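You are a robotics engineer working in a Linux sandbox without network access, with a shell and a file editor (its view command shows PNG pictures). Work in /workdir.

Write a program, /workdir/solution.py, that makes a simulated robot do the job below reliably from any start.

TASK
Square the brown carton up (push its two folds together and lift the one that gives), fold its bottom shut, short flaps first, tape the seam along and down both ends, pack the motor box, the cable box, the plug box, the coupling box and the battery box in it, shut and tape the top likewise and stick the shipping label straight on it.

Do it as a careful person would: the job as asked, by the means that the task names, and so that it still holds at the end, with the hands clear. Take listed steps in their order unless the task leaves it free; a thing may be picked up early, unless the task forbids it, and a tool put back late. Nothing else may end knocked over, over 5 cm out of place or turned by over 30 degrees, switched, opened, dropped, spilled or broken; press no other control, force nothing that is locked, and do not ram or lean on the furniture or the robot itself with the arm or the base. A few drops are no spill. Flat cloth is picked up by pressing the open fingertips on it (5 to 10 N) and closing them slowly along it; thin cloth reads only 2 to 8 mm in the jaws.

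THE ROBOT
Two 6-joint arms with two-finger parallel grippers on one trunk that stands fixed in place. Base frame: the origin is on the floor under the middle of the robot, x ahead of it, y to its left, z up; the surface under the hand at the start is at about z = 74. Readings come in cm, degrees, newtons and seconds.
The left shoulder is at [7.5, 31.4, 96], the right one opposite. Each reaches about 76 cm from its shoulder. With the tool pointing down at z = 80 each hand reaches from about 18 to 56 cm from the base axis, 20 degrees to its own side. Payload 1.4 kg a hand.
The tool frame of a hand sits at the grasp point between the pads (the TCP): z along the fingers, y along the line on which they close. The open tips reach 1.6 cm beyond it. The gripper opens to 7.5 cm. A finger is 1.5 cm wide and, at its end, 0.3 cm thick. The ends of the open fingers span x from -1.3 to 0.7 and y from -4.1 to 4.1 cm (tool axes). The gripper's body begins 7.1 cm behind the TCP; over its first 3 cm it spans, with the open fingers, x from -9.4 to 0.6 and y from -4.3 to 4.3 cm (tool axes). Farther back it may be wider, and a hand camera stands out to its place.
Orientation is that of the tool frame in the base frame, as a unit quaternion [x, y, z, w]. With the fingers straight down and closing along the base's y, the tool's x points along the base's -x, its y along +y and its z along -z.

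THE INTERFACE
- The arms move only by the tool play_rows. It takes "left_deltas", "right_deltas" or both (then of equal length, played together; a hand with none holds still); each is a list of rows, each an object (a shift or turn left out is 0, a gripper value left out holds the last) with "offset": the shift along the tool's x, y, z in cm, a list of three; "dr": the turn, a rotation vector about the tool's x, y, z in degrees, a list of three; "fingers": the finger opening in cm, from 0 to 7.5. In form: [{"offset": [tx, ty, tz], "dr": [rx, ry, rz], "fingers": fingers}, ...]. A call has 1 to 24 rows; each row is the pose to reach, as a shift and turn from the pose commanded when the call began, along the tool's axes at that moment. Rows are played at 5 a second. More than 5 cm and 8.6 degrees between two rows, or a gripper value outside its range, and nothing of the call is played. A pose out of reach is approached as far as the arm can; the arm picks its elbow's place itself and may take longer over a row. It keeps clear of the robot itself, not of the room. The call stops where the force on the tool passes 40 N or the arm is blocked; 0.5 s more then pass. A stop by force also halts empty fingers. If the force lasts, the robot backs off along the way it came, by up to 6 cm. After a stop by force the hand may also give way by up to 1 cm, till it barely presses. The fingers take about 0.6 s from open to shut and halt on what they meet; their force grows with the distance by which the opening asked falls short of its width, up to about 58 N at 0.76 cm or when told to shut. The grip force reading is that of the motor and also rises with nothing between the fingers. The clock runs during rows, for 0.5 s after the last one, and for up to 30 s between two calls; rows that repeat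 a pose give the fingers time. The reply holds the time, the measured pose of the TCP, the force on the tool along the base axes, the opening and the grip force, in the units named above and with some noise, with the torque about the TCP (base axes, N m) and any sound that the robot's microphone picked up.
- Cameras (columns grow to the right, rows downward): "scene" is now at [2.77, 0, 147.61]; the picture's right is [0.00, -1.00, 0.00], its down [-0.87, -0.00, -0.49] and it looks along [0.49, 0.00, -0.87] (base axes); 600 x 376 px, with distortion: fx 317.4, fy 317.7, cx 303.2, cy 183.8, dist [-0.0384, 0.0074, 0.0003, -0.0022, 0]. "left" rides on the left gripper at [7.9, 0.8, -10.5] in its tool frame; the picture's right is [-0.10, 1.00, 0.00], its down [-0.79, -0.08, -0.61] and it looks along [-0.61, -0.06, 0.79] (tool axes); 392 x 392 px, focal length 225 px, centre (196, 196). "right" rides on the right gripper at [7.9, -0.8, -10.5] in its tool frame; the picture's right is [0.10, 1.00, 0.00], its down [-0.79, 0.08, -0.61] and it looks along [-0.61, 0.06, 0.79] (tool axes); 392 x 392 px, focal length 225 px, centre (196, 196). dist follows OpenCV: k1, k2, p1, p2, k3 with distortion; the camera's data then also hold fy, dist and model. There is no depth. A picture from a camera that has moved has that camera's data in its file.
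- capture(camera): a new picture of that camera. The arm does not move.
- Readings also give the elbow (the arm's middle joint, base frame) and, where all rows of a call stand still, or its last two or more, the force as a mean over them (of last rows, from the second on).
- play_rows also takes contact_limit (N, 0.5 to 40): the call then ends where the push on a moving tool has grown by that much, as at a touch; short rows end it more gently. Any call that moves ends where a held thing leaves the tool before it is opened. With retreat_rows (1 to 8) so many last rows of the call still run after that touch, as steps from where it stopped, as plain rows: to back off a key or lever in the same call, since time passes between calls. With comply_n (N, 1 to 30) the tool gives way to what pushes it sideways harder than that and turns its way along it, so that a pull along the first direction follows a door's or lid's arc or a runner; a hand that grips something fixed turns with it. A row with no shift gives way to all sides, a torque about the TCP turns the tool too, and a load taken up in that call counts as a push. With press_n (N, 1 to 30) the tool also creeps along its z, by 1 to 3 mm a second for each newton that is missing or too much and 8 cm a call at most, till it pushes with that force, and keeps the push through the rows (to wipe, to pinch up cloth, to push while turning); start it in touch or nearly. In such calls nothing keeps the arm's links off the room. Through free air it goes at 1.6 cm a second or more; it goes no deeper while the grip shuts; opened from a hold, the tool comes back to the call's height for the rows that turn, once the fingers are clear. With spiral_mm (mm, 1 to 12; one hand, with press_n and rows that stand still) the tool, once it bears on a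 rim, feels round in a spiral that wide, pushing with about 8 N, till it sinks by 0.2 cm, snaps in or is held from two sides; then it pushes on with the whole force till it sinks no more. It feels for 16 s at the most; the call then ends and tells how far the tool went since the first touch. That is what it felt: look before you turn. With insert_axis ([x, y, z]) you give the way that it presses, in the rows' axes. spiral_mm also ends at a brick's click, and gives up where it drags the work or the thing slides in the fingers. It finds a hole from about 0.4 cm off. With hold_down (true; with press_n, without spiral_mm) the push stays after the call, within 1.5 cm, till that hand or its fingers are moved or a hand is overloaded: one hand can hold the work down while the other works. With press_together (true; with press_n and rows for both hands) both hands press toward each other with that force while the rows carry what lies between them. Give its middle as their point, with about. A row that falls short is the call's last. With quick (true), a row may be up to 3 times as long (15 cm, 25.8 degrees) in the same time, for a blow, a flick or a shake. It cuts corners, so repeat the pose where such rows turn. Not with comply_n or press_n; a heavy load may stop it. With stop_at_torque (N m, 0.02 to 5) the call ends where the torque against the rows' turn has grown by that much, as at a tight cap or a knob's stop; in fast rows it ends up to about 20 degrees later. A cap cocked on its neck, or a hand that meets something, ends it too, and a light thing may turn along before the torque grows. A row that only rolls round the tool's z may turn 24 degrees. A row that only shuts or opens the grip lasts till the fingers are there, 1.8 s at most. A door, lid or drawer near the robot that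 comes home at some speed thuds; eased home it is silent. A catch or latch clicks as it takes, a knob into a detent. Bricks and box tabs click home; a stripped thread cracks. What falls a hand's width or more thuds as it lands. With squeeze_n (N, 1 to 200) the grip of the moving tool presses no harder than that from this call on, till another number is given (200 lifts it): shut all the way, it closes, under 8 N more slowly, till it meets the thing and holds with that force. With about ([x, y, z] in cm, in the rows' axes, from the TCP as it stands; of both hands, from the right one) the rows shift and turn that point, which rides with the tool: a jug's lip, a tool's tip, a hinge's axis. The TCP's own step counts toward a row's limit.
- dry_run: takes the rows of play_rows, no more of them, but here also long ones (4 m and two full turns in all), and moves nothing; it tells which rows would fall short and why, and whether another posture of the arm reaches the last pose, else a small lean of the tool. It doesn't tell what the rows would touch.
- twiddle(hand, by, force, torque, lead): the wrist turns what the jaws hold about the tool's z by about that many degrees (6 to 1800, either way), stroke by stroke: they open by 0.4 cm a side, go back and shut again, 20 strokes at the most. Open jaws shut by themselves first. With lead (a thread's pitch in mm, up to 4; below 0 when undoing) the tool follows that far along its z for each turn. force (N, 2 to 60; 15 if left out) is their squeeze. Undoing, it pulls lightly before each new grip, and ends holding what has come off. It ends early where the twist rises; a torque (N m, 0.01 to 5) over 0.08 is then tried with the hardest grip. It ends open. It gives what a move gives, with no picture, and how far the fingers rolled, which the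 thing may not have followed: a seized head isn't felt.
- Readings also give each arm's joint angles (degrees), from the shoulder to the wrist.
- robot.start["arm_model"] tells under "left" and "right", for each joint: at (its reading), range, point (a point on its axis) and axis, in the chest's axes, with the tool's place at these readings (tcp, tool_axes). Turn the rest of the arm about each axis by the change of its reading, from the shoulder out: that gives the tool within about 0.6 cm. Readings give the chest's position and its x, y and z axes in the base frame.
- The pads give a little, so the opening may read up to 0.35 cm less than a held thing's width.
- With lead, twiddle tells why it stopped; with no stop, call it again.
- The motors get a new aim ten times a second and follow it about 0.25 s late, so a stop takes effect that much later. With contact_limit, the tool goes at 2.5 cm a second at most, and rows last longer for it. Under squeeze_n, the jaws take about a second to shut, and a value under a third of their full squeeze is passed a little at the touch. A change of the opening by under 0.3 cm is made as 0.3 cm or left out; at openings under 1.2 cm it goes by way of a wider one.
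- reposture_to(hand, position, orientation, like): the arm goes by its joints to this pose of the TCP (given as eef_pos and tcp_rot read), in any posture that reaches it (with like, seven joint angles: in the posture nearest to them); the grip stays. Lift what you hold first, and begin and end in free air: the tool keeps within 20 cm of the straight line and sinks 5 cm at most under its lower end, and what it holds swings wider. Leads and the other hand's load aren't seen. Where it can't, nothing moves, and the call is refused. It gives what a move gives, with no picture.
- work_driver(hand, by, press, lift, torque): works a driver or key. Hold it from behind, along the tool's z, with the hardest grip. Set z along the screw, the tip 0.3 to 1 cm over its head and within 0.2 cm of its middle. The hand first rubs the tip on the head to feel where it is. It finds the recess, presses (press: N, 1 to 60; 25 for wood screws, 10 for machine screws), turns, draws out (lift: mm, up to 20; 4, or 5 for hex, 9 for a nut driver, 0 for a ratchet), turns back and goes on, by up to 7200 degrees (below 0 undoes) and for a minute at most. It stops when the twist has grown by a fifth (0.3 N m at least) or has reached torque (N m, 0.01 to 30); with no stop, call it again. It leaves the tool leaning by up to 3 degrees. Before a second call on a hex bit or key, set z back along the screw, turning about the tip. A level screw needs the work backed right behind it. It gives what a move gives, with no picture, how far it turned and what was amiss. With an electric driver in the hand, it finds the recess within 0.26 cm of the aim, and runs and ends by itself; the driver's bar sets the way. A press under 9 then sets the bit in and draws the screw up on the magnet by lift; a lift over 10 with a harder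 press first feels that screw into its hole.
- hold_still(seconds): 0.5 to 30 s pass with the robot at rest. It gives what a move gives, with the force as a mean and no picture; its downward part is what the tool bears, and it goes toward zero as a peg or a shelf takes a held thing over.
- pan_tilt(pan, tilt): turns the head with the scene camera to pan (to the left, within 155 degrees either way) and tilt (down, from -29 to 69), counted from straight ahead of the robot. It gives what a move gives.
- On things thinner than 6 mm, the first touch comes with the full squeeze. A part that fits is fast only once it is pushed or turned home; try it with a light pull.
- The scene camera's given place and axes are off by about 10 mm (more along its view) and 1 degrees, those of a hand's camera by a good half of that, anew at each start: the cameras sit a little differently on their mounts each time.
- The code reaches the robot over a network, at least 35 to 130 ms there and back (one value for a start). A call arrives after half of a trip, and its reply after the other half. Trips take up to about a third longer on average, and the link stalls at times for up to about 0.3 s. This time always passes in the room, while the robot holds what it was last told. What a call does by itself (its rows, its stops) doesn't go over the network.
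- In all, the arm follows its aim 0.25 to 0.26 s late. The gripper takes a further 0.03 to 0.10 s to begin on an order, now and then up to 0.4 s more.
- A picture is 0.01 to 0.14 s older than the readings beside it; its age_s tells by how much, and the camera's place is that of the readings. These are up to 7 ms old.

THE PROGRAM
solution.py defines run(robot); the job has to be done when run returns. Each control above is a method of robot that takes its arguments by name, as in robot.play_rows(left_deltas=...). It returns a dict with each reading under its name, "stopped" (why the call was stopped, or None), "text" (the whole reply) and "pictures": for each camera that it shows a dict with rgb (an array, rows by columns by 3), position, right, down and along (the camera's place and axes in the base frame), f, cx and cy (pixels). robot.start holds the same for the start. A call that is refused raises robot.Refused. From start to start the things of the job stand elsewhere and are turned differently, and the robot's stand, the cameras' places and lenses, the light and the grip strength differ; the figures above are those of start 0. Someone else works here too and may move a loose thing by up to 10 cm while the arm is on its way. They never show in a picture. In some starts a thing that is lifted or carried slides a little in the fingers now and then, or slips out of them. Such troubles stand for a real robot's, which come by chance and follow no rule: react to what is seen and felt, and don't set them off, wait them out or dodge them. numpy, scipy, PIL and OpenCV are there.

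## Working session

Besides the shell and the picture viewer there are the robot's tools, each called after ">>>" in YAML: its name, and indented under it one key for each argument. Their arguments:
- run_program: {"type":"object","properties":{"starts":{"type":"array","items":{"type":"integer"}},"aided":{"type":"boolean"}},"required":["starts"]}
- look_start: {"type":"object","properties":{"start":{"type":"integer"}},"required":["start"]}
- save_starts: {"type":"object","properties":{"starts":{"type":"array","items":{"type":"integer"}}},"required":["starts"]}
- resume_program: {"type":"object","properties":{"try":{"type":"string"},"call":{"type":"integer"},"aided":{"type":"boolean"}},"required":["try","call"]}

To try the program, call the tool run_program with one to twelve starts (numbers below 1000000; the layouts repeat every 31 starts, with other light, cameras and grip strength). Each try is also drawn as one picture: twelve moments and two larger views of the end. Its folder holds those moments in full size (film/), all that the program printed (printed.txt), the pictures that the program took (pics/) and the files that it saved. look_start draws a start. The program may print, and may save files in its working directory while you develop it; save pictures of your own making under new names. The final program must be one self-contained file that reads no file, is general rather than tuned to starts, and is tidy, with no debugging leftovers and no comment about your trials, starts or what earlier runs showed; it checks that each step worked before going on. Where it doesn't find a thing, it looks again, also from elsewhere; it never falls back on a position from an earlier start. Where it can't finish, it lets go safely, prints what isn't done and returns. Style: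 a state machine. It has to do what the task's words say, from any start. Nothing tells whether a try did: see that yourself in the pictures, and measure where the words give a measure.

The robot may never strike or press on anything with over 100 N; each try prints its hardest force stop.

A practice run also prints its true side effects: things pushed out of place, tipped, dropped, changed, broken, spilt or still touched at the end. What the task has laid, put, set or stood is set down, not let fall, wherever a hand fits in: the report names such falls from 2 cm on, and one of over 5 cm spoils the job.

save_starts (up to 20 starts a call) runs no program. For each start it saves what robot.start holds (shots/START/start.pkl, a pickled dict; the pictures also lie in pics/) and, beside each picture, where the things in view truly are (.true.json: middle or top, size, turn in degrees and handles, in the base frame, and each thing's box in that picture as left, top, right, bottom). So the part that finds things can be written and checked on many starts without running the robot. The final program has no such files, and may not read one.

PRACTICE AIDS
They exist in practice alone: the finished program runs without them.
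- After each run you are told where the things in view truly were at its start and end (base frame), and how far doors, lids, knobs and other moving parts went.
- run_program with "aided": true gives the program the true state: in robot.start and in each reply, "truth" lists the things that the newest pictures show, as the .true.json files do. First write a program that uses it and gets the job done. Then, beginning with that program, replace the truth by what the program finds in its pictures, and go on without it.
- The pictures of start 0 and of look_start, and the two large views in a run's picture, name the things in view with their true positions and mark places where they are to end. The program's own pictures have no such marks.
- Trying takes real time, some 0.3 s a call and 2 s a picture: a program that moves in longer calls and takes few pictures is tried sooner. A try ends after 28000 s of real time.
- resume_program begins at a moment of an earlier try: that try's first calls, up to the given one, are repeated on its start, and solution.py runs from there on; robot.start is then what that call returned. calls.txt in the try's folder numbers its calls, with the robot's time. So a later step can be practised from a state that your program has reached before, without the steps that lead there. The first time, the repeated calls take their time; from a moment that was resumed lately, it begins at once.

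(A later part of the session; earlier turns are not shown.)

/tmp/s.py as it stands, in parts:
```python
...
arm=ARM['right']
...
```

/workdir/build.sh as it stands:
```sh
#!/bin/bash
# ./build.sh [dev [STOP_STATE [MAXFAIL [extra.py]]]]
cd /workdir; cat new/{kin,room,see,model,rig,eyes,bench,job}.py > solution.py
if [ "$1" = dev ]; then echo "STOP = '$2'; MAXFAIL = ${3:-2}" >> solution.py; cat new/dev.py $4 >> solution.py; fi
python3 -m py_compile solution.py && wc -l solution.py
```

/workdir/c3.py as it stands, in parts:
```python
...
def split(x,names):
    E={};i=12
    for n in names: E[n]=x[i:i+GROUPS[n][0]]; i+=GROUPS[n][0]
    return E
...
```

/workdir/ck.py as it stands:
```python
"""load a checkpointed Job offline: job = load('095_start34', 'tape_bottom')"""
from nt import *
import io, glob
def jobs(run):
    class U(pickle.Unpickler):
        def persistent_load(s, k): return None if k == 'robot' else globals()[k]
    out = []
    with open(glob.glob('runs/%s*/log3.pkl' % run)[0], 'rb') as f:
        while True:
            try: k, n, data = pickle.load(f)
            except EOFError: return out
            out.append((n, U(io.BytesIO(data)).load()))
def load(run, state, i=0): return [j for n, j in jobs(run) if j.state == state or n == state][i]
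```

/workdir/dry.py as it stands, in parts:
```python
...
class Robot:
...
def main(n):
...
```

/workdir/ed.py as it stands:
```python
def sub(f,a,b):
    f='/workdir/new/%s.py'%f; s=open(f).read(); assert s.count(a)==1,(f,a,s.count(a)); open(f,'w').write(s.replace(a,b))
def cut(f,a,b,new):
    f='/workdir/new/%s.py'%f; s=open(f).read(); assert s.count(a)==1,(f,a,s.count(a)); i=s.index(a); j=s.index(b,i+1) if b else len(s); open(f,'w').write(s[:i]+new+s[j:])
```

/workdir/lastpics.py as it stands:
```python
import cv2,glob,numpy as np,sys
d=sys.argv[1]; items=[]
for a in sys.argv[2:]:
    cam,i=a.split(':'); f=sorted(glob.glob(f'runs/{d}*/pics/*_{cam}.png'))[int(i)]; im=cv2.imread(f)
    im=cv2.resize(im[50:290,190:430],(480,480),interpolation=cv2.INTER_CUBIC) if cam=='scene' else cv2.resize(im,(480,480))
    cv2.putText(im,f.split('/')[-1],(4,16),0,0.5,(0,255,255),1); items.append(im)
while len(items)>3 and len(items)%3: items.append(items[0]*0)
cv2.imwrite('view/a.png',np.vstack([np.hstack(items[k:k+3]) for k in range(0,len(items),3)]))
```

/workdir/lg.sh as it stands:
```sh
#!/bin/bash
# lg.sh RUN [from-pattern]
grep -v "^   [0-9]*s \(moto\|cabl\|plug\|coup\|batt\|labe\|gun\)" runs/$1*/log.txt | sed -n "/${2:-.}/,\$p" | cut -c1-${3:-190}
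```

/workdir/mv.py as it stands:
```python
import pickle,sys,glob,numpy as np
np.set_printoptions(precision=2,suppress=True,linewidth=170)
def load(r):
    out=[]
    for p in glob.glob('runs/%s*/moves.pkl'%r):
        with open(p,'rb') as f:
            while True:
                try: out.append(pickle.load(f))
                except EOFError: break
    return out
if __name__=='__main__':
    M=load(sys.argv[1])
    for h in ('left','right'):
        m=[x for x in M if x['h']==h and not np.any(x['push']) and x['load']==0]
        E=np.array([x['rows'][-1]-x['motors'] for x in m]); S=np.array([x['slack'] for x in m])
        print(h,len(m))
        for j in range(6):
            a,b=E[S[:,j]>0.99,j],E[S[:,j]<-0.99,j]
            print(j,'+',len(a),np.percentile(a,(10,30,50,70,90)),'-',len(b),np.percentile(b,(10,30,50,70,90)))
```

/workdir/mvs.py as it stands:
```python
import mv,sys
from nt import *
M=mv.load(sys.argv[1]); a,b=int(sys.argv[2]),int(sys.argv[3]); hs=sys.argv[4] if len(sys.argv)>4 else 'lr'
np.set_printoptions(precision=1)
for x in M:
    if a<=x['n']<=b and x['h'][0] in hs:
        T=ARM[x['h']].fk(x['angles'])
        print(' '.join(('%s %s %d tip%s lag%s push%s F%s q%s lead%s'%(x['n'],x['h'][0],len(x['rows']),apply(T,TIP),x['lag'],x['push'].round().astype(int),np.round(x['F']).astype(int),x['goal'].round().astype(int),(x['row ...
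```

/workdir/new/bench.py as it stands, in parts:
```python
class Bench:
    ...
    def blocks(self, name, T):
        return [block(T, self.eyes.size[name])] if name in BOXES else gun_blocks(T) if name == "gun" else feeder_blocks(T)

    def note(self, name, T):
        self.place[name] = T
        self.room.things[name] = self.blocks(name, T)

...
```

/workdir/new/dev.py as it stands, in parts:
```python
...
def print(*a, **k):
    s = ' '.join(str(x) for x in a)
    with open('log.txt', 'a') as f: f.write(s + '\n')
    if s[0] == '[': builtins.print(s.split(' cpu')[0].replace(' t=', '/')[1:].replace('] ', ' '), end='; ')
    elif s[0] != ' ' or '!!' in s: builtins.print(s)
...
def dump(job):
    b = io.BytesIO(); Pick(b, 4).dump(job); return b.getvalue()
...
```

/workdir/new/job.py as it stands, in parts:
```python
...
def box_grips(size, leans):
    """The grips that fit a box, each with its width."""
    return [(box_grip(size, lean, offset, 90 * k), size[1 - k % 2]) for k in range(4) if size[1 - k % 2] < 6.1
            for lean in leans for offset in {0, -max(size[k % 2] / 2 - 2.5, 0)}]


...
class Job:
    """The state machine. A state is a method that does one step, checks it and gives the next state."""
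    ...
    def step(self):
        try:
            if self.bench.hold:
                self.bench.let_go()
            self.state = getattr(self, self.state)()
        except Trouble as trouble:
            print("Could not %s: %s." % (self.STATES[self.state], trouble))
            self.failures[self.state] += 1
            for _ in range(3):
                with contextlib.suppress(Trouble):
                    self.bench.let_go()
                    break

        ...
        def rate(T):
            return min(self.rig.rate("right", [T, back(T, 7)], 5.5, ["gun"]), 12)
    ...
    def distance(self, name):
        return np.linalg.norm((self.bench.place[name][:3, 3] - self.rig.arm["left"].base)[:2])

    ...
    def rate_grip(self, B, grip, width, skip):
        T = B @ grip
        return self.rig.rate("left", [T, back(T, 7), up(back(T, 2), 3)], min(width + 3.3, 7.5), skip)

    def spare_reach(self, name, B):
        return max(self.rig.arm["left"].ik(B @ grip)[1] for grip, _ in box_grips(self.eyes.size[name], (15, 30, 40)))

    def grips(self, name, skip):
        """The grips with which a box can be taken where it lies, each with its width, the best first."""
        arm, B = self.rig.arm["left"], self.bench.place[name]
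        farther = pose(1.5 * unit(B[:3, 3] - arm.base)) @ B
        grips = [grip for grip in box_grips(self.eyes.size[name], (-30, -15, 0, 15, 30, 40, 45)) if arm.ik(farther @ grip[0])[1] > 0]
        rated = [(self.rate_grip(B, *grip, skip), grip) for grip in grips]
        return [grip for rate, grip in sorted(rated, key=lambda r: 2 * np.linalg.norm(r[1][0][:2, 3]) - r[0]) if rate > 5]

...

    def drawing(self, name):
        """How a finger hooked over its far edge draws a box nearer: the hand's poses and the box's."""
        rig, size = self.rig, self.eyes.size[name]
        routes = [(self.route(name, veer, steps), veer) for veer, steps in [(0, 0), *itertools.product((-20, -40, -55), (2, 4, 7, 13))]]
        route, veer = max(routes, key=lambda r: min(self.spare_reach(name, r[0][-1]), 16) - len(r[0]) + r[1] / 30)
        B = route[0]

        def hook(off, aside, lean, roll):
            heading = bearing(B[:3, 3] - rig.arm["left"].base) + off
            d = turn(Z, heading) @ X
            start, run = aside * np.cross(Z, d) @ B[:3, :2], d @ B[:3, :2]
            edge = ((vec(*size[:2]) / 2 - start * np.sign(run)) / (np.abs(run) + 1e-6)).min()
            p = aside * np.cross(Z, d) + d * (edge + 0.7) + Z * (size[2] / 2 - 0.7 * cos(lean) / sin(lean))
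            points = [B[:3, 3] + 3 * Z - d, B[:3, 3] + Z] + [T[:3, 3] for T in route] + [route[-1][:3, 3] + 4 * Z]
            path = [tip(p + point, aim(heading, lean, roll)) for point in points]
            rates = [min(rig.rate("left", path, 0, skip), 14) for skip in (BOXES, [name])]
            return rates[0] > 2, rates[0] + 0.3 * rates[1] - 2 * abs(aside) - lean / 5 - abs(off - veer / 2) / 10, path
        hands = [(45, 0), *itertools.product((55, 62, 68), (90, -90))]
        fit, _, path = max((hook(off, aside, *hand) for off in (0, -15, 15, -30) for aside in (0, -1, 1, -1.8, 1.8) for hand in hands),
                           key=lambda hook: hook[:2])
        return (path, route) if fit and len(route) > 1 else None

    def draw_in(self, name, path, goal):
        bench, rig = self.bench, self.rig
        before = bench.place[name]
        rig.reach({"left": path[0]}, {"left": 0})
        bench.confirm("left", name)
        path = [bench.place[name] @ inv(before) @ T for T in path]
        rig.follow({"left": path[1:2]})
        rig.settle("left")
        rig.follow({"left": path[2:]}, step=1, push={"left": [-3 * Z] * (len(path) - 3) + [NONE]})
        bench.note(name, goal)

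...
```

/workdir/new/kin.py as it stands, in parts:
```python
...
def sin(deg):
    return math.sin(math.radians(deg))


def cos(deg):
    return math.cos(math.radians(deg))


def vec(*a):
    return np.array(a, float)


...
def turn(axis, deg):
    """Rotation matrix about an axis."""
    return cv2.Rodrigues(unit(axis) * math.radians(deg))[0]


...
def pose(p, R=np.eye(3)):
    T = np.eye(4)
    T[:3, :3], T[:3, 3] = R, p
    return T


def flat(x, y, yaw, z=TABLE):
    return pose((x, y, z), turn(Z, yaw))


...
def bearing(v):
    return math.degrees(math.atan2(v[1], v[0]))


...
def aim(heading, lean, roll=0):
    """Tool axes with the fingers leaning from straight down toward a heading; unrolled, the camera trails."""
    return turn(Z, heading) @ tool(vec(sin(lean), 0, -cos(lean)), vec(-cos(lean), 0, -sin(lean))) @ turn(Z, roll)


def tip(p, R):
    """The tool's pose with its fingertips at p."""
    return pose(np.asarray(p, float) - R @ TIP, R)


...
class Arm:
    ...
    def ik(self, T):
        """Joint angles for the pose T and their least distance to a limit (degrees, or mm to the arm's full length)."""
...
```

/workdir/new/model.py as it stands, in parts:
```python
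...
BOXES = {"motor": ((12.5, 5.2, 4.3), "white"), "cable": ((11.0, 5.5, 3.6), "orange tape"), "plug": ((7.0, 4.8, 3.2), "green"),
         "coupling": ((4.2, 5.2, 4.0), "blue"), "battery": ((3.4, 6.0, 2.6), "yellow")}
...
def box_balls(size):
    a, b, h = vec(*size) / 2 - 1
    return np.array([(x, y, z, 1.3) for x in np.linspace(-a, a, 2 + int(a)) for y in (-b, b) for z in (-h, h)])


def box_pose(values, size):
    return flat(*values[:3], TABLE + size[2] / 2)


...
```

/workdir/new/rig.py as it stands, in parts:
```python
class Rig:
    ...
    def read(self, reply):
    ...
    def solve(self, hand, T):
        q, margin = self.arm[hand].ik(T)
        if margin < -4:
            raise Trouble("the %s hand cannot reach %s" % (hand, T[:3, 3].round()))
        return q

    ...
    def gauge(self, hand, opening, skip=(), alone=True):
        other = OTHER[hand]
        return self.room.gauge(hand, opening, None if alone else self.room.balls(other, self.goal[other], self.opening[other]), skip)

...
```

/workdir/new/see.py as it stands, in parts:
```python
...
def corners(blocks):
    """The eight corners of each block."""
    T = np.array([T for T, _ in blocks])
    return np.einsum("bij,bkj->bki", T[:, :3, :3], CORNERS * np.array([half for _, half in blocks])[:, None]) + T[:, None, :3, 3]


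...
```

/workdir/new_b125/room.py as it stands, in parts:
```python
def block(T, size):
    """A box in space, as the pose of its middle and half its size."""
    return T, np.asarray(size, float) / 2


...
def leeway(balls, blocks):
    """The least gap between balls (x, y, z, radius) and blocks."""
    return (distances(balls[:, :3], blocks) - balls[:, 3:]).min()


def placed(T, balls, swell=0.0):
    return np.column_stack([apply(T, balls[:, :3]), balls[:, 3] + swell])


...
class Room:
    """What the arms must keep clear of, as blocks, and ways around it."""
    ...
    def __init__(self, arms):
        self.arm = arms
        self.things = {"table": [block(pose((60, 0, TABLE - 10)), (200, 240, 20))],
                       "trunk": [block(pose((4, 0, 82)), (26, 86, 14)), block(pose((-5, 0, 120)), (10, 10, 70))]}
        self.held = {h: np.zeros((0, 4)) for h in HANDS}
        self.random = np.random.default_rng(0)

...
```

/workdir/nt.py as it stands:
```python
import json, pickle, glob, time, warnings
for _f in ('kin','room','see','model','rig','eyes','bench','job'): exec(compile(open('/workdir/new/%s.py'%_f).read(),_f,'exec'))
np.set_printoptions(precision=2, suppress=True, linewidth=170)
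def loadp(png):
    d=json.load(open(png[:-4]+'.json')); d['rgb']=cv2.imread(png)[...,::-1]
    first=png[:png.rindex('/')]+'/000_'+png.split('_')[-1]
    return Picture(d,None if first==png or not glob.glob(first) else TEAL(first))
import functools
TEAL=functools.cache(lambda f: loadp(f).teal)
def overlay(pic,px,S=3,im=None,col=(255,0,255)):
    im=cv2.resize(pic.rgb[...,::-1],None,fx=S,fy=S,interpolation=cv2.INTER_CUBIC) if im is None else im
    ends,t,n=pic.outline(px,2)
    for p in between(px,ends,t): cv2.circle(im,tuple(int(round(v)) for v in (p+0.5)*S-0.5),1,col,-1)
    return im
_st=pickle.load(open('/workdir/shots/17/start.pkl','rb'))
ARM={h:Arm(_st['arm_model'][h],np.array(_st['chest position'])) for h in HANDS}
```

```bash
cd /workdir; cat > a_.py <<'E'
from ck import *
j=load('136_start40',340)
b=j.bench; rig=j.rig
print({k:(v[:2,3].round(1),round(bearing(v[:3,0]))) for k,v in b.place.items()}, j.eyes.table.reshape(-1,2).min(0), j.eyes.table.reshape(-1,2).max(0))
B=b.place['motor']
for grip,w in box_grips(j.eyes.size['motor'],(-45,-30,-15,0,15,30,45)):
    T=B@grip
    q,m=rig.arm['left'].ik(T)
    g=rig.gauge('left',7.5,['motor'])(q[None])[0]
    i=np.unravel_index(g[:,1:].argmin(),g[:,1:].shape)
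    print(grip[:3,3].round(1),grip[:3,2].round(2),round(j.rate_grip(B,grip,w,['motor']),1),round(m),q.round(),i,g[:,1:].min().round(1))
print(list(j.room.things))
E
python3 a_.py; ls runs/136_start40/film; python3 lastpics.py 2>&1 | head -3
```

```text
{'label': (array([ 60.2, -43.2]), 33), 'motor': (array([20.8, 26.8]), 81), 'coupling': (array([33.6, 37.8]), -134), 'plug': (array([57.7, 33.7]), 8), 'cable': (array([47.3, 41.6]), -164), 'battery': (array([58.3, 44.5]), 161), 'gun': (array([ 37.6, -52. ]), 35)} [ 16.56 -74.72] [92.71 55.44]
[0.  0.  2.4] [-0.71  0.   -0.71] -18.0 30 [-35.  34. 145.  36.  59.  37.] (np.int64(6), np.int64(0)) -1.5
[-3.8  0.   2.4] [-0.71  0.   -0.71] -24.7 23 [-25.  31. 152.  27.  54.  46.] (np.int64(6), np.int64(0)) -2.1
[0. 0. 2.] [-0.5   0.   -0.87] -18.9 22 [-28.  18. 153.  28.  66.  49.] (np.int64(6), np.int64(0)) -1.6
[-3.8  0.   2. ] [-0.5   0.   -0.87] -24.8 16 [-17.  14. 159.  20.  63.  61.] (np.int64(6), np.int64(0)) -2.1
[0.  0.  1.8] [-0.26  0.   -0.97] -19.7 15 [-17.   4. 160.  23.  77.  63.] (np.int64(6), np.int64(0)) -1.7
[-3.8  0.   1.8] [-0.26  0.   -0.97] -25.3 11 [ -4.   0. 163.  20.  75.  77.] (np.int64(6), np.int64(0)) -2.3
[0.  0.  1.4] [ 0.  0. -1.] -21.0 12 [ -2.  -6. 163.  23.  90.  79.] (np.int64(6), np.int64(0)) -1.9
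[-3.8  0.   1.4] [ 0.  0. -1.] -27.2 11 [ 13.  -6. 164.  23.  90.  94.] (np.int64(6), np.int64(0)) -2.4
[0.  0.  1.2] [ 0.26  0.   -0.97] -24.3 12 [ 16.  -7. 163.  26. 105.  98.] (np.int64(6), np.int64(0)) -2.1
[-3.8  0.   1.2] [ 0.26  0.   -0.97] -28.0 9 [ 30.  -3. 160.  29. 104. 112.] (np.int64(6), np.int64(0)) -2.7
[0.  0.  0.8] [ 0.5   0.   -0.87] -107.9 4 [ 33.   3. 158.  32. 117. 117.] (np.int64(6), np.int64(0)) -2.3
[-3.8  0.   0.8] [ 0.5   0.   -0.87] -108.6 -9 [ 44.   8. 152.  38. 114. 129.] (np.int64(6), np.int64(0)) -2.9
[0.  0.  0.5] [ 0.71  0.   -0.71] -115.5 -15 [ 45.  19. 150.  42. 125. 136.] (np.int64(6), np.int64(0)) -2.5
[-3.8  0.   0.5] [ 0.71  0.   -0.71] -124.1 -24 [ 54.  23. 143.  49. 120. 145.] (np.int64(6), np.int64(0)) -3.1
[0.  0.  2.4] [ 0.71 -0.   -0.71] -47.1 37 [ 58.  37. 138.  43. 117. -31.] (np.int64(7), np.int64(0)) -3.2
[ 3.8 -0.   2.4] [ 0.71 -0.   -0.71] -40.3 30 [ 51.  34. 145.  35. 121. -38.] (np.int64(7), np.int64(0)) -2.6
[0. 0. 2.] [ 0.5  -0.   -0.87] -43.5 28 [ 53.  22. 147.  33. 111. -41.] (np.int64(7), np.int64(0)) -3.1
[ 3.8 -0.   2. ] [ 0.5  -0.   -0.87] -36.7 21 [ 44.  18. 154.  27. 114. -50.] (np.int64(7), np.int64(0)) -2.5
[0.  0.  1.8] [ 0.26 -0.   -0.97] -36.4 20 [ 45.   8. 155.  26. 102. -53.] (np.int64(7), np.int64(0)) -3.0
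[ 3.8 -0.   1.8] [ 0.26 -0.   -0.97] -29.6 15 [ 34.   4. 160.  23. 104. -64.] (np.int64(7), np.int64(0)) -2.4
[0.  0.  1.4] [ 0.  0. -1.] -31.7 14 [ 32.  -3. 161.  22.  90. -66.] (np.int64(7), np.int64(0)) -2.8
[ 3.8 -0.   1.4] [ 0.  0. -1.] -24.8 12 [ 18.  -6. 163.  23.  90. -80.] (np.int64(7), np.int64(0)) -2.2
[0.  0.  1.2] [-0.26  0.   -0.97] -28.7 11 [ 15.  -8. 164.  22.  75. -83.] (np.int64(7), np.int64(0)) -2.6
[ 3.8 -0.   1.2] [-0.26  0.   -0.97] -22.0 12 [  0.  -6. 163.  26.  75. -99.] (np.int64(7), np.int64(0)) -2.0
[0.  0.  0.8] [-0.5   0.   -0.87] -102.3 12 [  -3.   -1.  162.   26.   61. -103.] (np.int64(7), np.int64(0)) -2.4
[ 3.8 -0.   0.8] [-0.5   0.   -0.87] -103.2 -3 [ -16.    3.  158.   33.   63. -118.] (np.int64(7), np.int64(0)) -1.8
[0.  0.  0.5] [-0.71  0.   -0.71] -109.9 -10 [ -18.   14.  156.   35.   51. -125.] (np.int64(7), np.int64(0)) -2.1
[ 3.8 -0.   0.5] [-0.71  0.   -0.71] -122.0 -22 [ -29.   19.  149.   43.   56. -137.] (np.int64(7), np.int64(0)) -1.6
['table', 'trunk', 'fixtures', 'carton', 'label', 'motor', 'coupling', 'plug', 'cable', 'battery', 'gun']
00_0s.png
01_80s.png
02_107s.png
03_186s.png
04_268s.png
05_343s.png
06_376s.png
07_451s.png
08_530s.png
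09_611s.png
10_638s.png
11_656s.png
Traceback (most recent call last):
  File "/workdir/lastpics.py", line 2, in <module>
    d=sys.argv[1]; items=[]
```

View /workdir/runs/136_start40/film/11_656s.png

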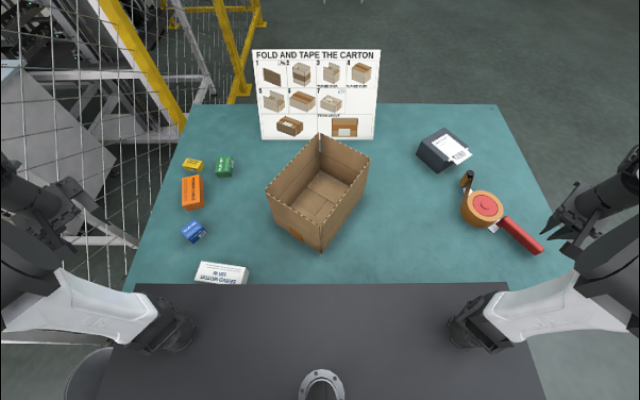

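```bash
cd /workdir; python3 - <<'E'
import cv2,glob,numpy as np
fs=sorted(glob.glob('runs/136_start40/pics/*scene.png'))
im=cv2.imread(fs[-1]); cv2.imwrite('view/a.png',cv2.resize(im,None,fx=2,fy=2,interpolation=cv2.INTER_CUBIC))
E
```

```text
(no output)
```

View /workdir/view/a.png

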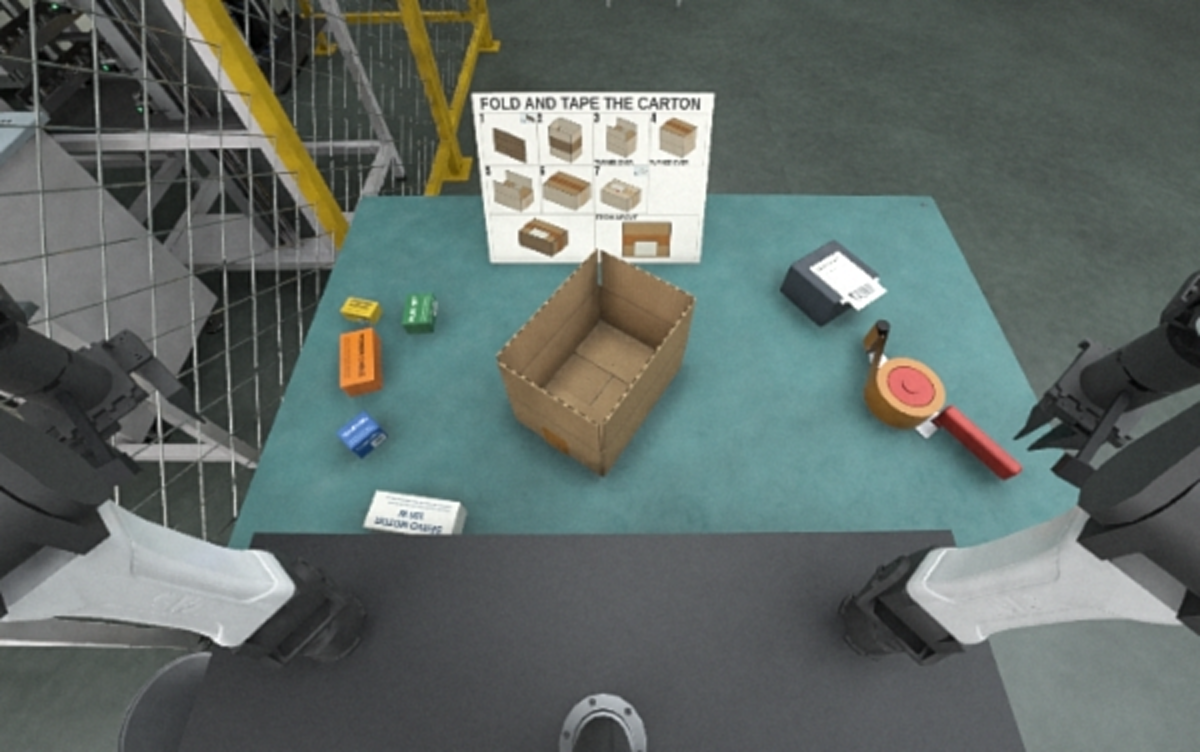

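```bash
cd /workdir; cat > e_.py <<'E'
from ed import *
sub('room','''[block(pose((4, 0, 82)), (26, 86, 14)), block(pose((-5, 0, 120)), (10, 10, 70))]''',
 '''[block(pose((4, 0, 86)), (26, 86, 6)), block(pose((2, 0, 79)), (22, 86, 10)), block(pose((-5, 0, 120)), (10, 10, 70))]''')
cut('job','    def drawing(self, name):','    def draw_in(','''    def drawing(self, name):
        """How a finger hooked over its edge draws a far box nearer, or a box at the trunk away from it: the hand's poses and the box's."""
        rig, size, B = self.rig, self.eyes.size[name], self.bench.place[name]
        if self.distance(name) > 35:
            routes = [(self.route(name, veer, steps), veer) for veer, steps in [(0, 0), *itertools.product((-20, -40, -55), (2, 4, 7, 13))]]
            route, veer = max(routes, key=lambda r: min(self.spare_reach(name, r[0][-1]), 16) - len(r[0]) + r[1] / 30)
            behind, hands = bearing(B[:3, 3] - rig.arm["left"].base), [(45, 0), *itertools.product((55, 62, 68), (90, -90))]
        else:
            route, veer = [pose(way * X) @ B for way in (0, 2, 4, 6)], 0
            behind, hands = 180, [(lean, roll) for lean in (35, 45) for roll in (0, 180)]

        def hook(off, aside, lean, roll):
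            d = turn(Z, behind + off) @ X
            start, run = aside * np.cross(Z, d) @ B[:3, :2], d @ B[:3, :2]
            edge = ((vec(*size[:2]) / 2 - start * np.sign(run)) / (np.abs(run) + 1e-6)).min()
            p = aside * np.cross(Z, d) + d * (edge + 0.7) + Z * (size[2] / 2 - 0.7 * cos(lean) / sin(lean))
            points = [B[:3, 3] + 3 * Z - d, B[:3, 3] + Z] + [T[:3, 3] for T in route] + [route[-1][:3, 3] + 4 * Z]
            path = [tip(p + point, aim(behind + off, lean, roll)) for point in points]
            rates = [min(rig.rate("left", path, 0, skip), 14) for skip in (BOXES, [name])]
            return rates[0] > 2, rates[0] + 0.3 * rates[1] - 2 * abs(aside) - lean / 5 - abs(off - veer / 2) / 10, path
        fit, _, path = max((hook(off, aside, *hand) for off in (0, -15, 15, -30) for aside in (0, -1, 1, -1.8, 1.8) for hand in hands),
                           key=lambda hook: hook[:2])
        return (path, route) if fit and len(route) > 1 else None

''')
E
python3 e_.py; sed -n '/^def aim/,/^def tip/p' new/kin.py; cat > a_.py <<'E'
from ck import *
j=load('136_start40',340)
b=j.bench; rig=j.rig
j.room.things['trunk']=Room(rig.arm).things['trunk']
for x,y,yaw in ((20.8,26.8,81),(18.5,30,90),(22,35,0),(20,42,45),(19,20,120),(19,48,90)):
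  for name in ('motor','battery'):
    B=box_pose((x,y,yaw),j.eyes.size[name]); b.note(name,B)
    d=j.drawing(name)
    print(x,y,yaw,name,len(j.grips(name,[name])),None if d is None else (d[0][2][:3,3].round(1),d[0][2][:3,2].round(2),d[0][2][:3,0].round(2),rig.solve('left',d[0][2]).round(),round(rig.rate('left',d[0],0,[name]))))
    b.note(name,box_pose((80,50,0),j.eyes.size[name]))
L=pickle.load(open('layouts.pkl','rb')); print(type(L), list(L.items())[0] if isinstance(L,dict) else L[0])
E
python3 a_.py
```

```text
def aim(heading, lean, roll=0):
    """Tool axes with the fingers leaning from straight down toward a heading; unrolled, the camera trails."""
    return turn(Z, heading) @ tool(vec(sin(lean), 0, -cos(lean)), vec(-cos(lean), 0, -sin(lean))) @ turn(Z, roll)


def tip(p, R):
20.8 26.8 81 motor 0 (array([18.1, 26.8, 78.8]), array([-0.57,  0.  , -0.82]), array([-0.82, -0.  ,  0.57]), array([  9.,  33., 132.,  50.,  85.,   7.]), 12)
20.8 26.8 81 battery 0 (array([21.3, 25. , 77.1]), array([-0.57,  0.  , -0.82]), array([-0.82, -0.  ,  0.57]), array([ 12.,  40., 123.,  52.,  83.,  10.]), 21)
18.5 30 90 motor 0 (array([16.1, 31.4, 78.9]), array([-0.61,  0.35, -0.71]), array([-0.61,  0.35,  0.71]), array([ 17.,  39., 133.,  53.,  99.,  -9.]), 6)
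18.5 30 90 battery 0 (array([19.3, 31.6, 77.2]), array([-0.68,  0.18, -0.71]), array([-0.68,  0.18,  0.71]), array([  6.,  46., 122.,  56.,  96.,  -6.]), 16)
22 35 0 motor 1 (array([19.5, 37.6, 78.8]), array([-0.5 ,  0.29, -0.82]), array([-0.71,  0.41,  0.57]), array([ -1.,  31., 135.,  46., 107., -26.]), 18)
22 35 0 battery 0 (array([20.5, 34.7, 77.2]), array([-0.61,  0.35, -0.71]), array([-0.61,  0.35,  0.71]), array([  7.,  45., 123.,  54., 106., -17.]), 14)
20 42 45 motor 1 (array([18.1, 43.8, 78.8]), array([-0.57,  0.  , -0.82]), array([-0.82, -0.  ,  0.57]), array([-29.,  35., 125.,  52., 106., -24.]), 13)
20 42 45 battery 0 (array([18.3, 41.5, 77.2]), array([-0.68, -0.18, -0.71]), array([-0.68, -0.18,  0.71]), array([-30.,  49., 115.,  61., 101., -11.]), -11)
19 20 120 motor 0 (array([17.1, 18.5, 78.9]), array([-0.68, -0.18, -0.71]), array([-0.68, -0.18,  0.71]), array([ 19.,  40., 127.,  53.,  67.,  25.]), 14)
19 20 120 battery 0 (array([18.9, 21.8, 77.2]), array([-0.71,  0.  , -0.71]), array([-0.71, -0.  ,  0.71]), array([ 18.,  47., 119.,  58.,  77.,  13.]), 20)
19 48 90 motor 0 (array([16.4, 48. , 78.8]), array([-0.57,  0.  , -0.82]), array([-0.82, -0.  ,  0.57]), array([-38.,  36., 123.,  50., 111., -33.]), 24)
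19 48 90 battery 6 (array([16. , 48. , 77.1]), array([-0.57,  0.  , -0.82]), array([-0.82, -0.  ,  0.57]), array([-38.,  39., 124.,  46., 111., -33.]), 24)
<class 'dict'> (0, {'carton': (np.float64(35.46633076824199), np.float64(5.088648530198505), 14.0), 'motor box': (27.3, 29.6, 139.0), 'cable box': (40.1, 25.1, -92.0), 'plug box': (61.6, 6.8, 144.0), 'coupling box': (52.8, 30.6, -119.0), 'battery box': (55.6, 18.6, 78.0), 'shipping label': (74.9, -43.0, -65.0)})
```

```bash
cd /workdir; for r in runs/12[5-9]_* runs/13[0-6]_*; do echo "$r: $(grep -h 'Could not' $r/printed.txt | sed 's/Could not //' | cut -c1-90 | tr '\n' '|')"; done | grep -v ': $' | cut -c1-330; cat dry.py | head -70
```

```text
runs/125_start31: 1/2 calibrate; 57/100 survey; 61/105 stage_gun; 84/136 clear; 101/162 clear; 125/193 clear|223/373 bottom_short; 249/428 bottom_long; fold the bottom's long flaps: the left flap doe|292/520 bottom_long; fold the bottom's long flaps: the left flap does not give.|322/577 bottom_long; fold the bottom's long flaps:
runs/125_start37: 1/2 calibrate; 57/101 survey; 61/105 stage_gun; 81/134 clear; 103/169 clear; 125/202 clear|481/869 pack; pack the boxes: the battery has slid in the fingers.|tape the top: a move was cut short (stopped in row 9 (right hand): the held thing left the|638/1169 tape_top; 648/1186 label; 695/1279 rub_label; 710/1314
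runs/125_start38: 1/2 calibrate; 56/99 survey; 60/103 stage_gun; 80/133 clear; 102/162 clear; 122/195 clear;|180/290 square; square the carton up: its folds do not give.|196/321 square; square the carton up: its folds do not give.|212/352 square; 231/392 turn_over; 250/435 bottom_short; 261/461 bottom_long; 298/544 tape|
runs/125_start39: 1/2 calibrate; 58/106 survey; 62/110 stage_gun; 86/143 clear; 105/168 clear; 126/198 clear|pack the boxes: a move was cut short (stopped in row 6 (left hand): the held thing left th|
runs/125_start40: 1/2 calibrate; 59/114 survey; 63/119 stage_gun; 88/152 clear; make room for the carton: th|97/169 clear; 113/196 clear; 132/227 clear; 152/258 clear; 155/263 square; square the cart|177/308 square; square the carton up: its corners stand at 2 degrees.|196/349 square; square the carton up: its corners stand at 2
runs/130_start41: 1/1 calibrate; 57/101 survey; 61/105 stage_gun; 82/133 clear; 101/162 clear; 126/198 clear|366/650 tape_bottom; tape the bottom: the left hand cannot reach [53.  5. 97.].|
runs/130_start42: make room for the carton: a move was cut short (stopped in row 7 (left hand): the held thi|tape the bottom: a move was cut short (right hand out of reach, approached as far as the a|
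runs/130_start43: 1/1 calibrate; 57/96 survey; 64/106 stage_gun; 88/141 clear; 107/169 clear; 127/196 clear;|193/310 turn_over; stand the carton bottom up: the carton is no longer where it was.|202/325 turn_over; stand the carton bottom up: the carton is no longer where it was.|212/341 turn_over; stand the carton bottom up: the 
runs/130_start44: make room for the carton: a move was cut short (stopped in row 6 (left hand): the held thi|
runs/130_start45: 1/1 calibrate; 56/102 survey; 60/105 stage_gun; 87/141 clear; make room for the carton: th|106/166 clear; 125/197 clear; make room for the carton: the plug is no longer where it was|tape the bottom: a move was cut short (right hand out of reach, approached as far as the a|304/568 tape_bottom; 314/583 turn_uprig
runs/130_start46: 1/1 calibrate; 58/103 survey; 62/107 stage_gun; 81/133 clear; 100/157 clear; 118/182 clear|158/251 square; square the carton up: its corners stand at 75 degrees.|179/285 square; square the carton up: the carton is no longer where it was.|191/301 square; 202/327 turn_over; 220/366 bottom_short; 231/391 bottom_lo
runs/133_start31: 1/2 calibrate; 57/99 survey; 61/102 stage_gun; 83/131 clear; 99/156 clear; make room for t|
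runs/133_start32: 1/2 calibrate; 57/104 survey; 61/107 stage_gun; 79/135 clear; 96/157 clear; make room for |113/185 clear; 133/214 clear; 136/218 slide; 145/237 clear; 148/242 square; 165/278 turn_o|204/351 bottom_short; fold the bottom's short flaps: the carton is no longer where it was.|217/374 bottom_short; fold the bottom's
runs/133_start33: 1/2 calibrate; 58/110 survey; 62/114 stage_gun; 81/142 clear; 97/166 clear; make room for |
runs/133_start34: 1/2 calibrate; 56/97 survey; 60/100 stage_gun; 79/126 clear; 98/150 clear; 120/182 clear; |160/249 clear; make room for the carton: the left hand cannot reach [61.  3. 76.].|172/268 clear; 184/284 clear; 208/320 clear; 211/325 slide; 218/341 clear; 221/346 square;|
runs/133_start47: 1/2 calibrate; 58/108 survey; 62/112 stage_gun; 84/141 clear; 100/165 clear; make room for|110/181 clear; 127/206 clear; 149/238 clear; 161/261 clear; 183/297 clear; 186/302 slide; |pack the boxes: a move was cut short (stopped in row 18 (left hand): the arm was blocked (|pack the boxes: a move was cut short (s
runs/133_start50: 1/2 calibrate; 58/108 survey; 62/112 stage_gun; 82/140 clear; 104/169 clear; 122/199 clear|
runs/136_start35: 1/1 calibrate; 56/93 survey; 60/97 stage_gun; 84/128 clear; 104/158 clear; make room for t|
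runs/136_start36: stick the label on: a move was cut short (stopped in row 3 (right hand): the force on the |
runs/136_start37: 1/2 calibrate; 57/98 survey; 61/103 stage_gun; 79/128 clear; 101/162 clear; 122/192 clear;|
runs/136_start38: 1/1 calibrate; 56/96 survey; 60/99 stage_gun; 78/124 clear; 95/148 clear; 102/162 clear; 1|352/667 pack; pack the boxes: the motor has slid in the fingers.|389/720 pack; pack the boxes: the motor is no longer where it was.|398/730 pack; pack the boxes: the motor is no longer where it was.|407/739 pack; pack the
runs/136_start39: 1/1 calibrate; 58/104 survey; 62/108 stage_gun; 82/134 clear; 101/158 clear; 121/189 clear|
runs/136_start40: 1/1 calibrate; 57/102 survey; 61/106 stage_gun; 80/132 clear; 96/157 clear; 113/183 clear;|333/631 pack; pack the boxes: the motor box cannot be got at.|340/638 pack; pack the boxes: the motor box cannot be got at.|346/644 pack; pack the boxes: the motor box cannot be got at.|352/649 pack; pack the boxes: the m
runs/136_start78: 1/1 calibrate; measure the cameras and the arms: the flat carton is not to be seen.|12/13 calibrate; measure the cameras and the arms: the carton was moved while it was measu|70/112 calibrate; measure the cameras and the arms: the flat carton is not to be seen.|79/120 calibrate; measure the cameras and the arms
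"""kinematic dry run of the whole job on known layouts: python3 dry.py [layouts]"""
from nt import *
import sys
LAY=pickle.load(open('layouts.pkl','rb'))
class Robot:
    class Refused(Exception): pass
    def __init__(s,n): s.start=pickle.load(open(f'shots/{n}/start.pkl','rb')); s.t=0
LOG={}
def play(g,commands,fingers=None,**o):
    n=len(next(iter(commands.values()))); g.robot.t+=0.2*n+0.7*math.ceil(n/24)
    for h in commands:
        g.sent[h]=commands[h][-1]; g.angles[h]=g.goal[h]; g.now[h]=g.arm[h].fk(g.goal[h])
        if fingers and h in fingers: g.opening[h]=fingers[h] if fingers[h] or 'squeeze_n' not in o else g.width
    g.motors=dict(g.sent)
_run=Rig.run
Rig.lag=lambda g,h: NONE
def run_(g,angles,*a,**k):
    for h,Q in angles.items():
        m=min(g.arm[h].ik(g.arm[h].fk(q))[1] for q in Q); LOG['m']=min(LOG.get('m',99),m)
        d=g.gauge(h,0,('carton','table','label')+tuple(BOXES)+('gun',))(np.array(Q)).min(); LOG['c']=min(LOG.get('c',99),d)
    QL,QR=(np.array(angles[h]) if h in angles else g.goal[h][None] for h in HANDS); LOG['a']=min(LOG.get('a',99),g.apart(QL,QR,0).min())
    return _run(g,angles,*a,**k)
Rig.run=run_; Rig.play=play; Rig.wait=lambda g,s: setattr(g.robot,'t',g.robot.t+s)
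_park=Rig.park
def park(g,*h): g.unsure=set(); _park(g,*h)
Rig.park=park
_pick=Bench.pick
def pick(b,hand,name,grip,width,*a): b.rig.width=width or 0.0; LOG['x']=LOG.get('x','')+name[:3]+' '; _pick(b,hand,name,grip,width,*a); b.rig.width=0.3
Bench.pick=pick
_di=Job.draw_in
def di(j,name,path,goal):
    LOG['x']=LOG.get('x','')+'hook-%s(%d) '%(name[:3],2*len(path)-8); _di(j,name,path,goal)
Job.draw_in=di
Job.stuck_label=lambda j: pose((0,-3.7,0)); Eyes.capture=lambda e,n: None; Eyes.held=lambda e,h,n,g: g
Eyes.carton=lambda e,pic,shape,guess,*a: guess
exec(__import__('textwrap').dedent(open('new/job.py').read().split('    def tape(self):')[1].split('    def check_tape')[0].join(('    def tape(self):',''))).replace('< 0.6 for','< 0.9 for')); Job.tape=tape; Job.check_tape=lambda j: None
def main(n):
    L=LAY[n]; Eyes.calibrate=lambda e: vec(*L['carton'],2)
    def sur(e,pic):
        x,y={10:(15,60),11:(30,60),12:(19,55),13:(20,70),14:(25,64.5),15:(15,55),0:(20,55),1:(19,65.5),2:(19,61),3:(25,54.5),16:(24,50.5),17:(19,65.5),18:(24,66),19:(25,65.5),5:(20,55),6:(19,55),7:(25,70),8:(19,65),9:(17,55)}.get(n,(20,50.5))
        if '-t' in sys.argv: y=max(50.5,max(v[1] for k,v in L.items() if 'box' in k)+5)
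        e.table=np.float32([(x,y-130),(x+78,y-130),(x+78,y),(x,y)]).reshape(-1,1,2); e.rig.room.things['fixtures']=[block(pose((max(v[0] for k,v in L.items() if 'box' in k)+21,10,89)),(24,45,30)),block(pose((60,y+e.FENCE+10,100)),(240,20,200))]
    Eyes.surroundings=sur
    def thing(e,pic,name,near=None,taken=()):
        if near is not None: return near
        if name=='gun': return flat(*L.get('red tape gun',(L['carton'][0],L['carton'][1]-42,10)),GUN_HEIGHT)
        if name=='label': x,y,a=L.get('shipping label',(70,-35,-90)); return flat(x,y,a+90,LABEL_HEIGHT)
        x,y,a=L[name+' box']; s=e.size[name]; return box_pose((x,y,a+90*(s[0]<s[1])),s)
    Eyes.thing=thing
    r=Robot(n); j=Job(r); j.rig.width=0.3; out=''; t0=time.time(); seq=[]
    while j.state!='done' and not ('-c' in sys.argv and j.state=='square'):
        st=j.state
        if not seq or seq[-1][0]!=st: LOG.clear(); seq.append([st,None])
        try: j.state=getattr(j,st)()
        except Trouble as e: out+=' FAIL %s: %s'%(st,e); seq[-1][1]=dict(LOG); break
        seq[-1][1]=dict(LOG)
        if j.failures[st]>=5: out+=' LOOP '+st; break
    bad=' '.join('%s(m%.0f c%.1f a%.1f)'%(s,l.get('m',99),l.get('c',99),l.get('a',99)) for s,l in seq if l.get('m',99)<3 or l.get('c',99)<-3 or l.get('a',99)<0 or '-v' in sys.argv)
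    print(n,'%.0fs cpu %.0f'%(r.t,time.time()-t0),bad,'|',' / '.join(l.get('x','') for s,l in seq if s in('clear','pack')),out,flush=True)
if __name__=='__main__':
    for n in [int(a) for a in sys.argv[1:] if a[0]!='-'] or range(20): main(n)
```

```bash
cd /workdir; nproc; cat dr.sh; cat > mc.py <<'E'
"""mover Monte Carlo: python3 mc.py layout"""
import sys,copy
args=sys.argv[1:]; sys.argv=sys.argv[:1]
src=open('dry.py').read().split("    r=Robot(n); j=Job(r)")[0]+"    r=Robot(n); j=Job(r); j.rig.width=0.3; return j\n"
exec(src)
rng=np.random.default_rng(int(args[0])+1000*int(args[1]))
def shove(j,name):
    b=j.bench
    for _ in range(200):
        a=rng.uniform(0,360); T=pose(turn(Z,a)@X*rng.uniform(5,10))@b.place[name]@flat(0,0,rng.uniform(-25,25),0)
        if leeway(placed(T,box_balls(j.eyes.size[name])),j.room.blocks(('table',name,'trunk')))>1 and min(map(j.eyes.inside_table,corners(b.blocks(name,T))[0]))>0.5 and T[0,3]>19:
            b.note(name,T); return T
def go(j,done):
    n=0
    while not done(j):
        n+=1
        try: j.state=getattr(j,j.state)()
        except Trouble as e: return 'FAIL %s: %s'%(j.state,e)
        if n>14: return 'LOOP'
    return 'ok%d'%n
n=int(args[0]); j=main(n); go(j,lambda j:j.state=='clear'); j0=copy.deepcopy(j)
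go(j,lambda j:j.state=='pack'); res=[]
def report(k,kind,name,T,r):
    if r[:2]!='ok':
        print(n,kind,name,T[:2,3].round(),round(bearing(T[:3,0])),r,flush=True); pickle.dump((k.bench.place,k.bench.carton,k.packed),open('/tmp/mc_%d_%s_%d.pkl'%(n,kind,len(res)),'wb'))
    res.append(r[:4])
for i,name in enumerate(BOXES):
    for _ in range(3 if i==0 else 1):
        k=copy.deepcopy(j); T=shove(k,name)
        if T is not None: report(k,'pack',name,T,go(k,lambda k:name in k.packed))
    go(j,lambda j:name in j.packed)
for _ in range(2):
    k=copy.deepcopy(j0); name=rng.choice(list(BOXES)); T=shove(k,name)
    if T is not None: report(k,'clear',name,T,go(k,lambda k:k.state=='square'))
print(n,' '.join(res))
E
time (seq 0 19 | OMP_NUM_THREADS=1 xargs -P $(nproc) -I{} python3 mc.py {} 0)
```

```text
2
#!/bin/bash
# dr.sh "layouts" flags
L=($1); A=(); B=(); for i in "${!L[@]}"; do if ((i%2)); then B+=(${L[$i]}); else A+=(${L[$i]}); fi; done
OMP_NUM_THREADS=1 python3 dry.py ${A[@]} $2 > /tmp/dry0.txt 2>&1 & OMP_NUM_THREADS=1 python3 dry.py ${B[@]} $2 > /tmp/dry1.txt 2>&1; wait
cat /tmp/dry0.txt /tmp/dry1.txt | (grep -q Traceback /tmp/dry[01].txt && tail -20 || sort -n) | cut -c1-220
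1 ok1 ok1 ok1 ok1 ok1 ok1 ok1 ok5 ok5
0 ok1 ok1 ok1 ok1 ok1 ok1 ok1 ok7 ok7
2 ok1 ok1 ok1 ok1 ok1 ok1 ok1 ok5 ok5
3 ok1 ok1 ok1 ok2 ok1 ok2 ok1 ok8 ok8
5 ok1 ok1 ok1 ok1 ok1 ok2 ok2 ok6 ok7
4 ok2 ok2 ok2 ok1 ok1 ok1 ok1 ok8 ok9
6 ok1 ok1 ok1 ok1 ok1 ok2 ok1 ok6 ok7
7 ok1 ok1 ok1 ok2 ok2 ok1 ok1 ok6 ok7
8 ok2 ok1 ok1 ok3 ok1 ok1 ok2 ok7 ok7
9 ok1 ok1 ok1 ok1 ok2 ok1 ok1 ok8 ok7
10 ok1 ok2 ok1 ok1 ok2 ok1 ok1 ok6 ok6
11 ok1 ok1 ok1 ok2 ok1 ok2 ok1 ok9 ok8
12 ok1 ok1 ok1 ok2 ok1 ok1 ok1 ok6 ok6
13 ok1 ok1 ok1 ok1 ok1 ok1 ok1 ok4 ok5
14 ok2 ok1 ok1 ok1 ok1 ok1 ok1 ok6 ok6
15 ok2 ok1 ok1 ok1 ok1 ok1 ok2 ok5 ok5
17 ok1 ok1 ok2 ok1 ok1 ok1 ok1 ok6 ok6
16 ok1 ok1 ok1 ok2 ok1 ok1 ok2 ok8 ok8
18 ok1 ok1 ok1 ok1 ok1 ok1 ok1 ok6 ok7
19 ok1 ok1 ok2 ok2 ok2 ok1 ok1 ok5 ok6
real	4m22.467s
user	8m32.706s
sys	0m1.369s
```

```bash
cd /workdir; ./build.sh dev top_short 3; ./lg.sh 136_start36 " label" 170 | head -30; python3 mvs.py 136_start36 552 562 r; ./lg.sh 136_start37 " tape_bottom" 170 | head -24
```

```text
2122 solution.py
[535 t=1010] label cpu52
   538s carton [ 44  -2 -35  92  84  89  91  90]  q0.92
   551s carton [48  3 21 92 86 89 89 90]  q0.96
   552s carton [48  3 22 92 86 89 89 90]  q0.96
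   555H labe(69 -41 15)e(-0.5 0.2 -0.6 0) q0.91
   !! call 559 stopped: stopped in row 3 (right hand): the force on the tool passed its limit at 40 N (the readings are from after the stop); the commanded pose is now th
Could not stick the label on: a move was cut short (stopped in row 3 (right hand): the force on the tool passed its limit at 40 N (the readings are from after the stop); 
[567 t=1072] label cpu55
   568s carton [48  3 21 92 86 89 89 90]  q0.96
   569 label None q0.00 False
   570s carton [48  3 21 92 86 89 89 90]  q0.96
   587s carton [48  3 22 92 86 89 89 90]  q0.96
   588s carton [48  3 22 92 86 89 89 90]  q0.96
   591H labe(69 -41 15)e(-0.3 0.1 -0.6 -0) q0.94
   606s carton [48  3 22 92 86 89 89 90]  q0.95
   607 label (array([-0.2, -3.6]), -0.6) q0.96 False
[608 t=1146] rub_label cpu59
   609s carton [48  3 22 92 86 89 88 90]  q0.95
   610 label (array([-0.2, -3.6]), -0.6) q0.96 False
   623s carton [48  3 22 92 86 89 88 90]  q0.90
   624 label (array([-0.3, -3.5]), -0.9) q0.93 False
[625 t=1183] return_gun cpu61
   626s carton [48  3 22 92 86 89 88 90]  q0.90
   630H gun(46 -52 34)e(-0.1 -0.2 0.0 0) q0.74
   646s carton [48  3 22 92 86 89 88 90]  q0.89
The carton is packed, taped and labelled.
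554 r 25 tip[58.2 -42.7 83. ] lag[0. -0.2 0.1] push[0 0 0] F[1 -2 4] q[-13 41 129 -58 78 -95] lead[1 1 1 -2 1 -1]
556 r 2 tip[61.1 -42.7 82.3] lag[0.2 -0.2 0.3] push[0 0 0] F[-4 0 4] q[-13 46 122 -55 78 -95] lead[1 1 -1 2 1 0]
557 r 2 tip[61. -42.6 81.9] lag[0.1 -0. -0.1] push[0 0 0] F[1 -2 2] q[-13 46 122 -55 78 -95] lead[0 1 1 1 0 0]
558 r 3 tip[63.7 -41.9 81.8] lag[0.1 -0.1 0.2] push[0 0 0] F[-6 0 4] q[-11 50 115 -52 80 -94] lead[1 2 -1 1 1 1]
562 r 2 tip[64.1 -41.8 82.2] lag[0. 0.3 -0.1] push[0 0 0] F[0 0 0] q[-11 50 114 -52 80 -94] lead[0 0 0 0 0 0]
[251 t=459] tape_bottom cpu25
   253s carton [ 45  -2 -33  91  52  89  48  88]  q0.83
   254s carton [ 45  -2 -33  91  51  89  48  88]  q0.82
   259H gun(43 -52 34)e(-0.6 -0.1 0.0 0) q0.90
   271 held gun [ 0.1 -0.  -0.1] [ 0.  -3.3  0.2] q0.92
   303s carton [ 45  -3 -33  90  85  90  91  90]  q0.87
   304 taped [56. 57. 58. 60. 60. 60. 59. 58. 27.  1.  0.]
Could not tape the bottom: the tape does not cover the whole seam.
[309 t=574] tape_bottom cpu30
   310s carton [ 45  -3 -33  90  85  91  91  90]  q0.86
   311 taped [55. 58. 58. 59. 61. 60. 60. 59. 27.  0.  1.]
   312s carton [ 45  -3 -33  90  85  91  92  90]  q0.86
   313s carton [ 45  -3 -33  90  85  92  92  90]  q0.86
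   315H gun(43 -52 35)e(-0.6 -0.1 0.0 -0) q0.90
   325 held gun [ 0.1 -0.   0.2] [ 0.2 -2.8  0.1] q0.91
   357s carton [ 45  -3 -33  90  86  91  91  90]  q0.86
   358 taped [56. 57. 58. 60. 60. 61. 60. 59. 58. 60. 59.]
   361 taped [70. 67. 67.]
   365 taped [24. 23. 20.]
[366 t=688] turn_upright cpu36
   369s carton [ 45  -3 -33  90  86  90  91  90]  q0.87
   385s carton [ 42   1 -35  90   2   0   0   1]  q0.83
[386 t=740] pack cpu38
   387s carton [ 42   1 -35  90   2   0   0   1]  q0.83
```

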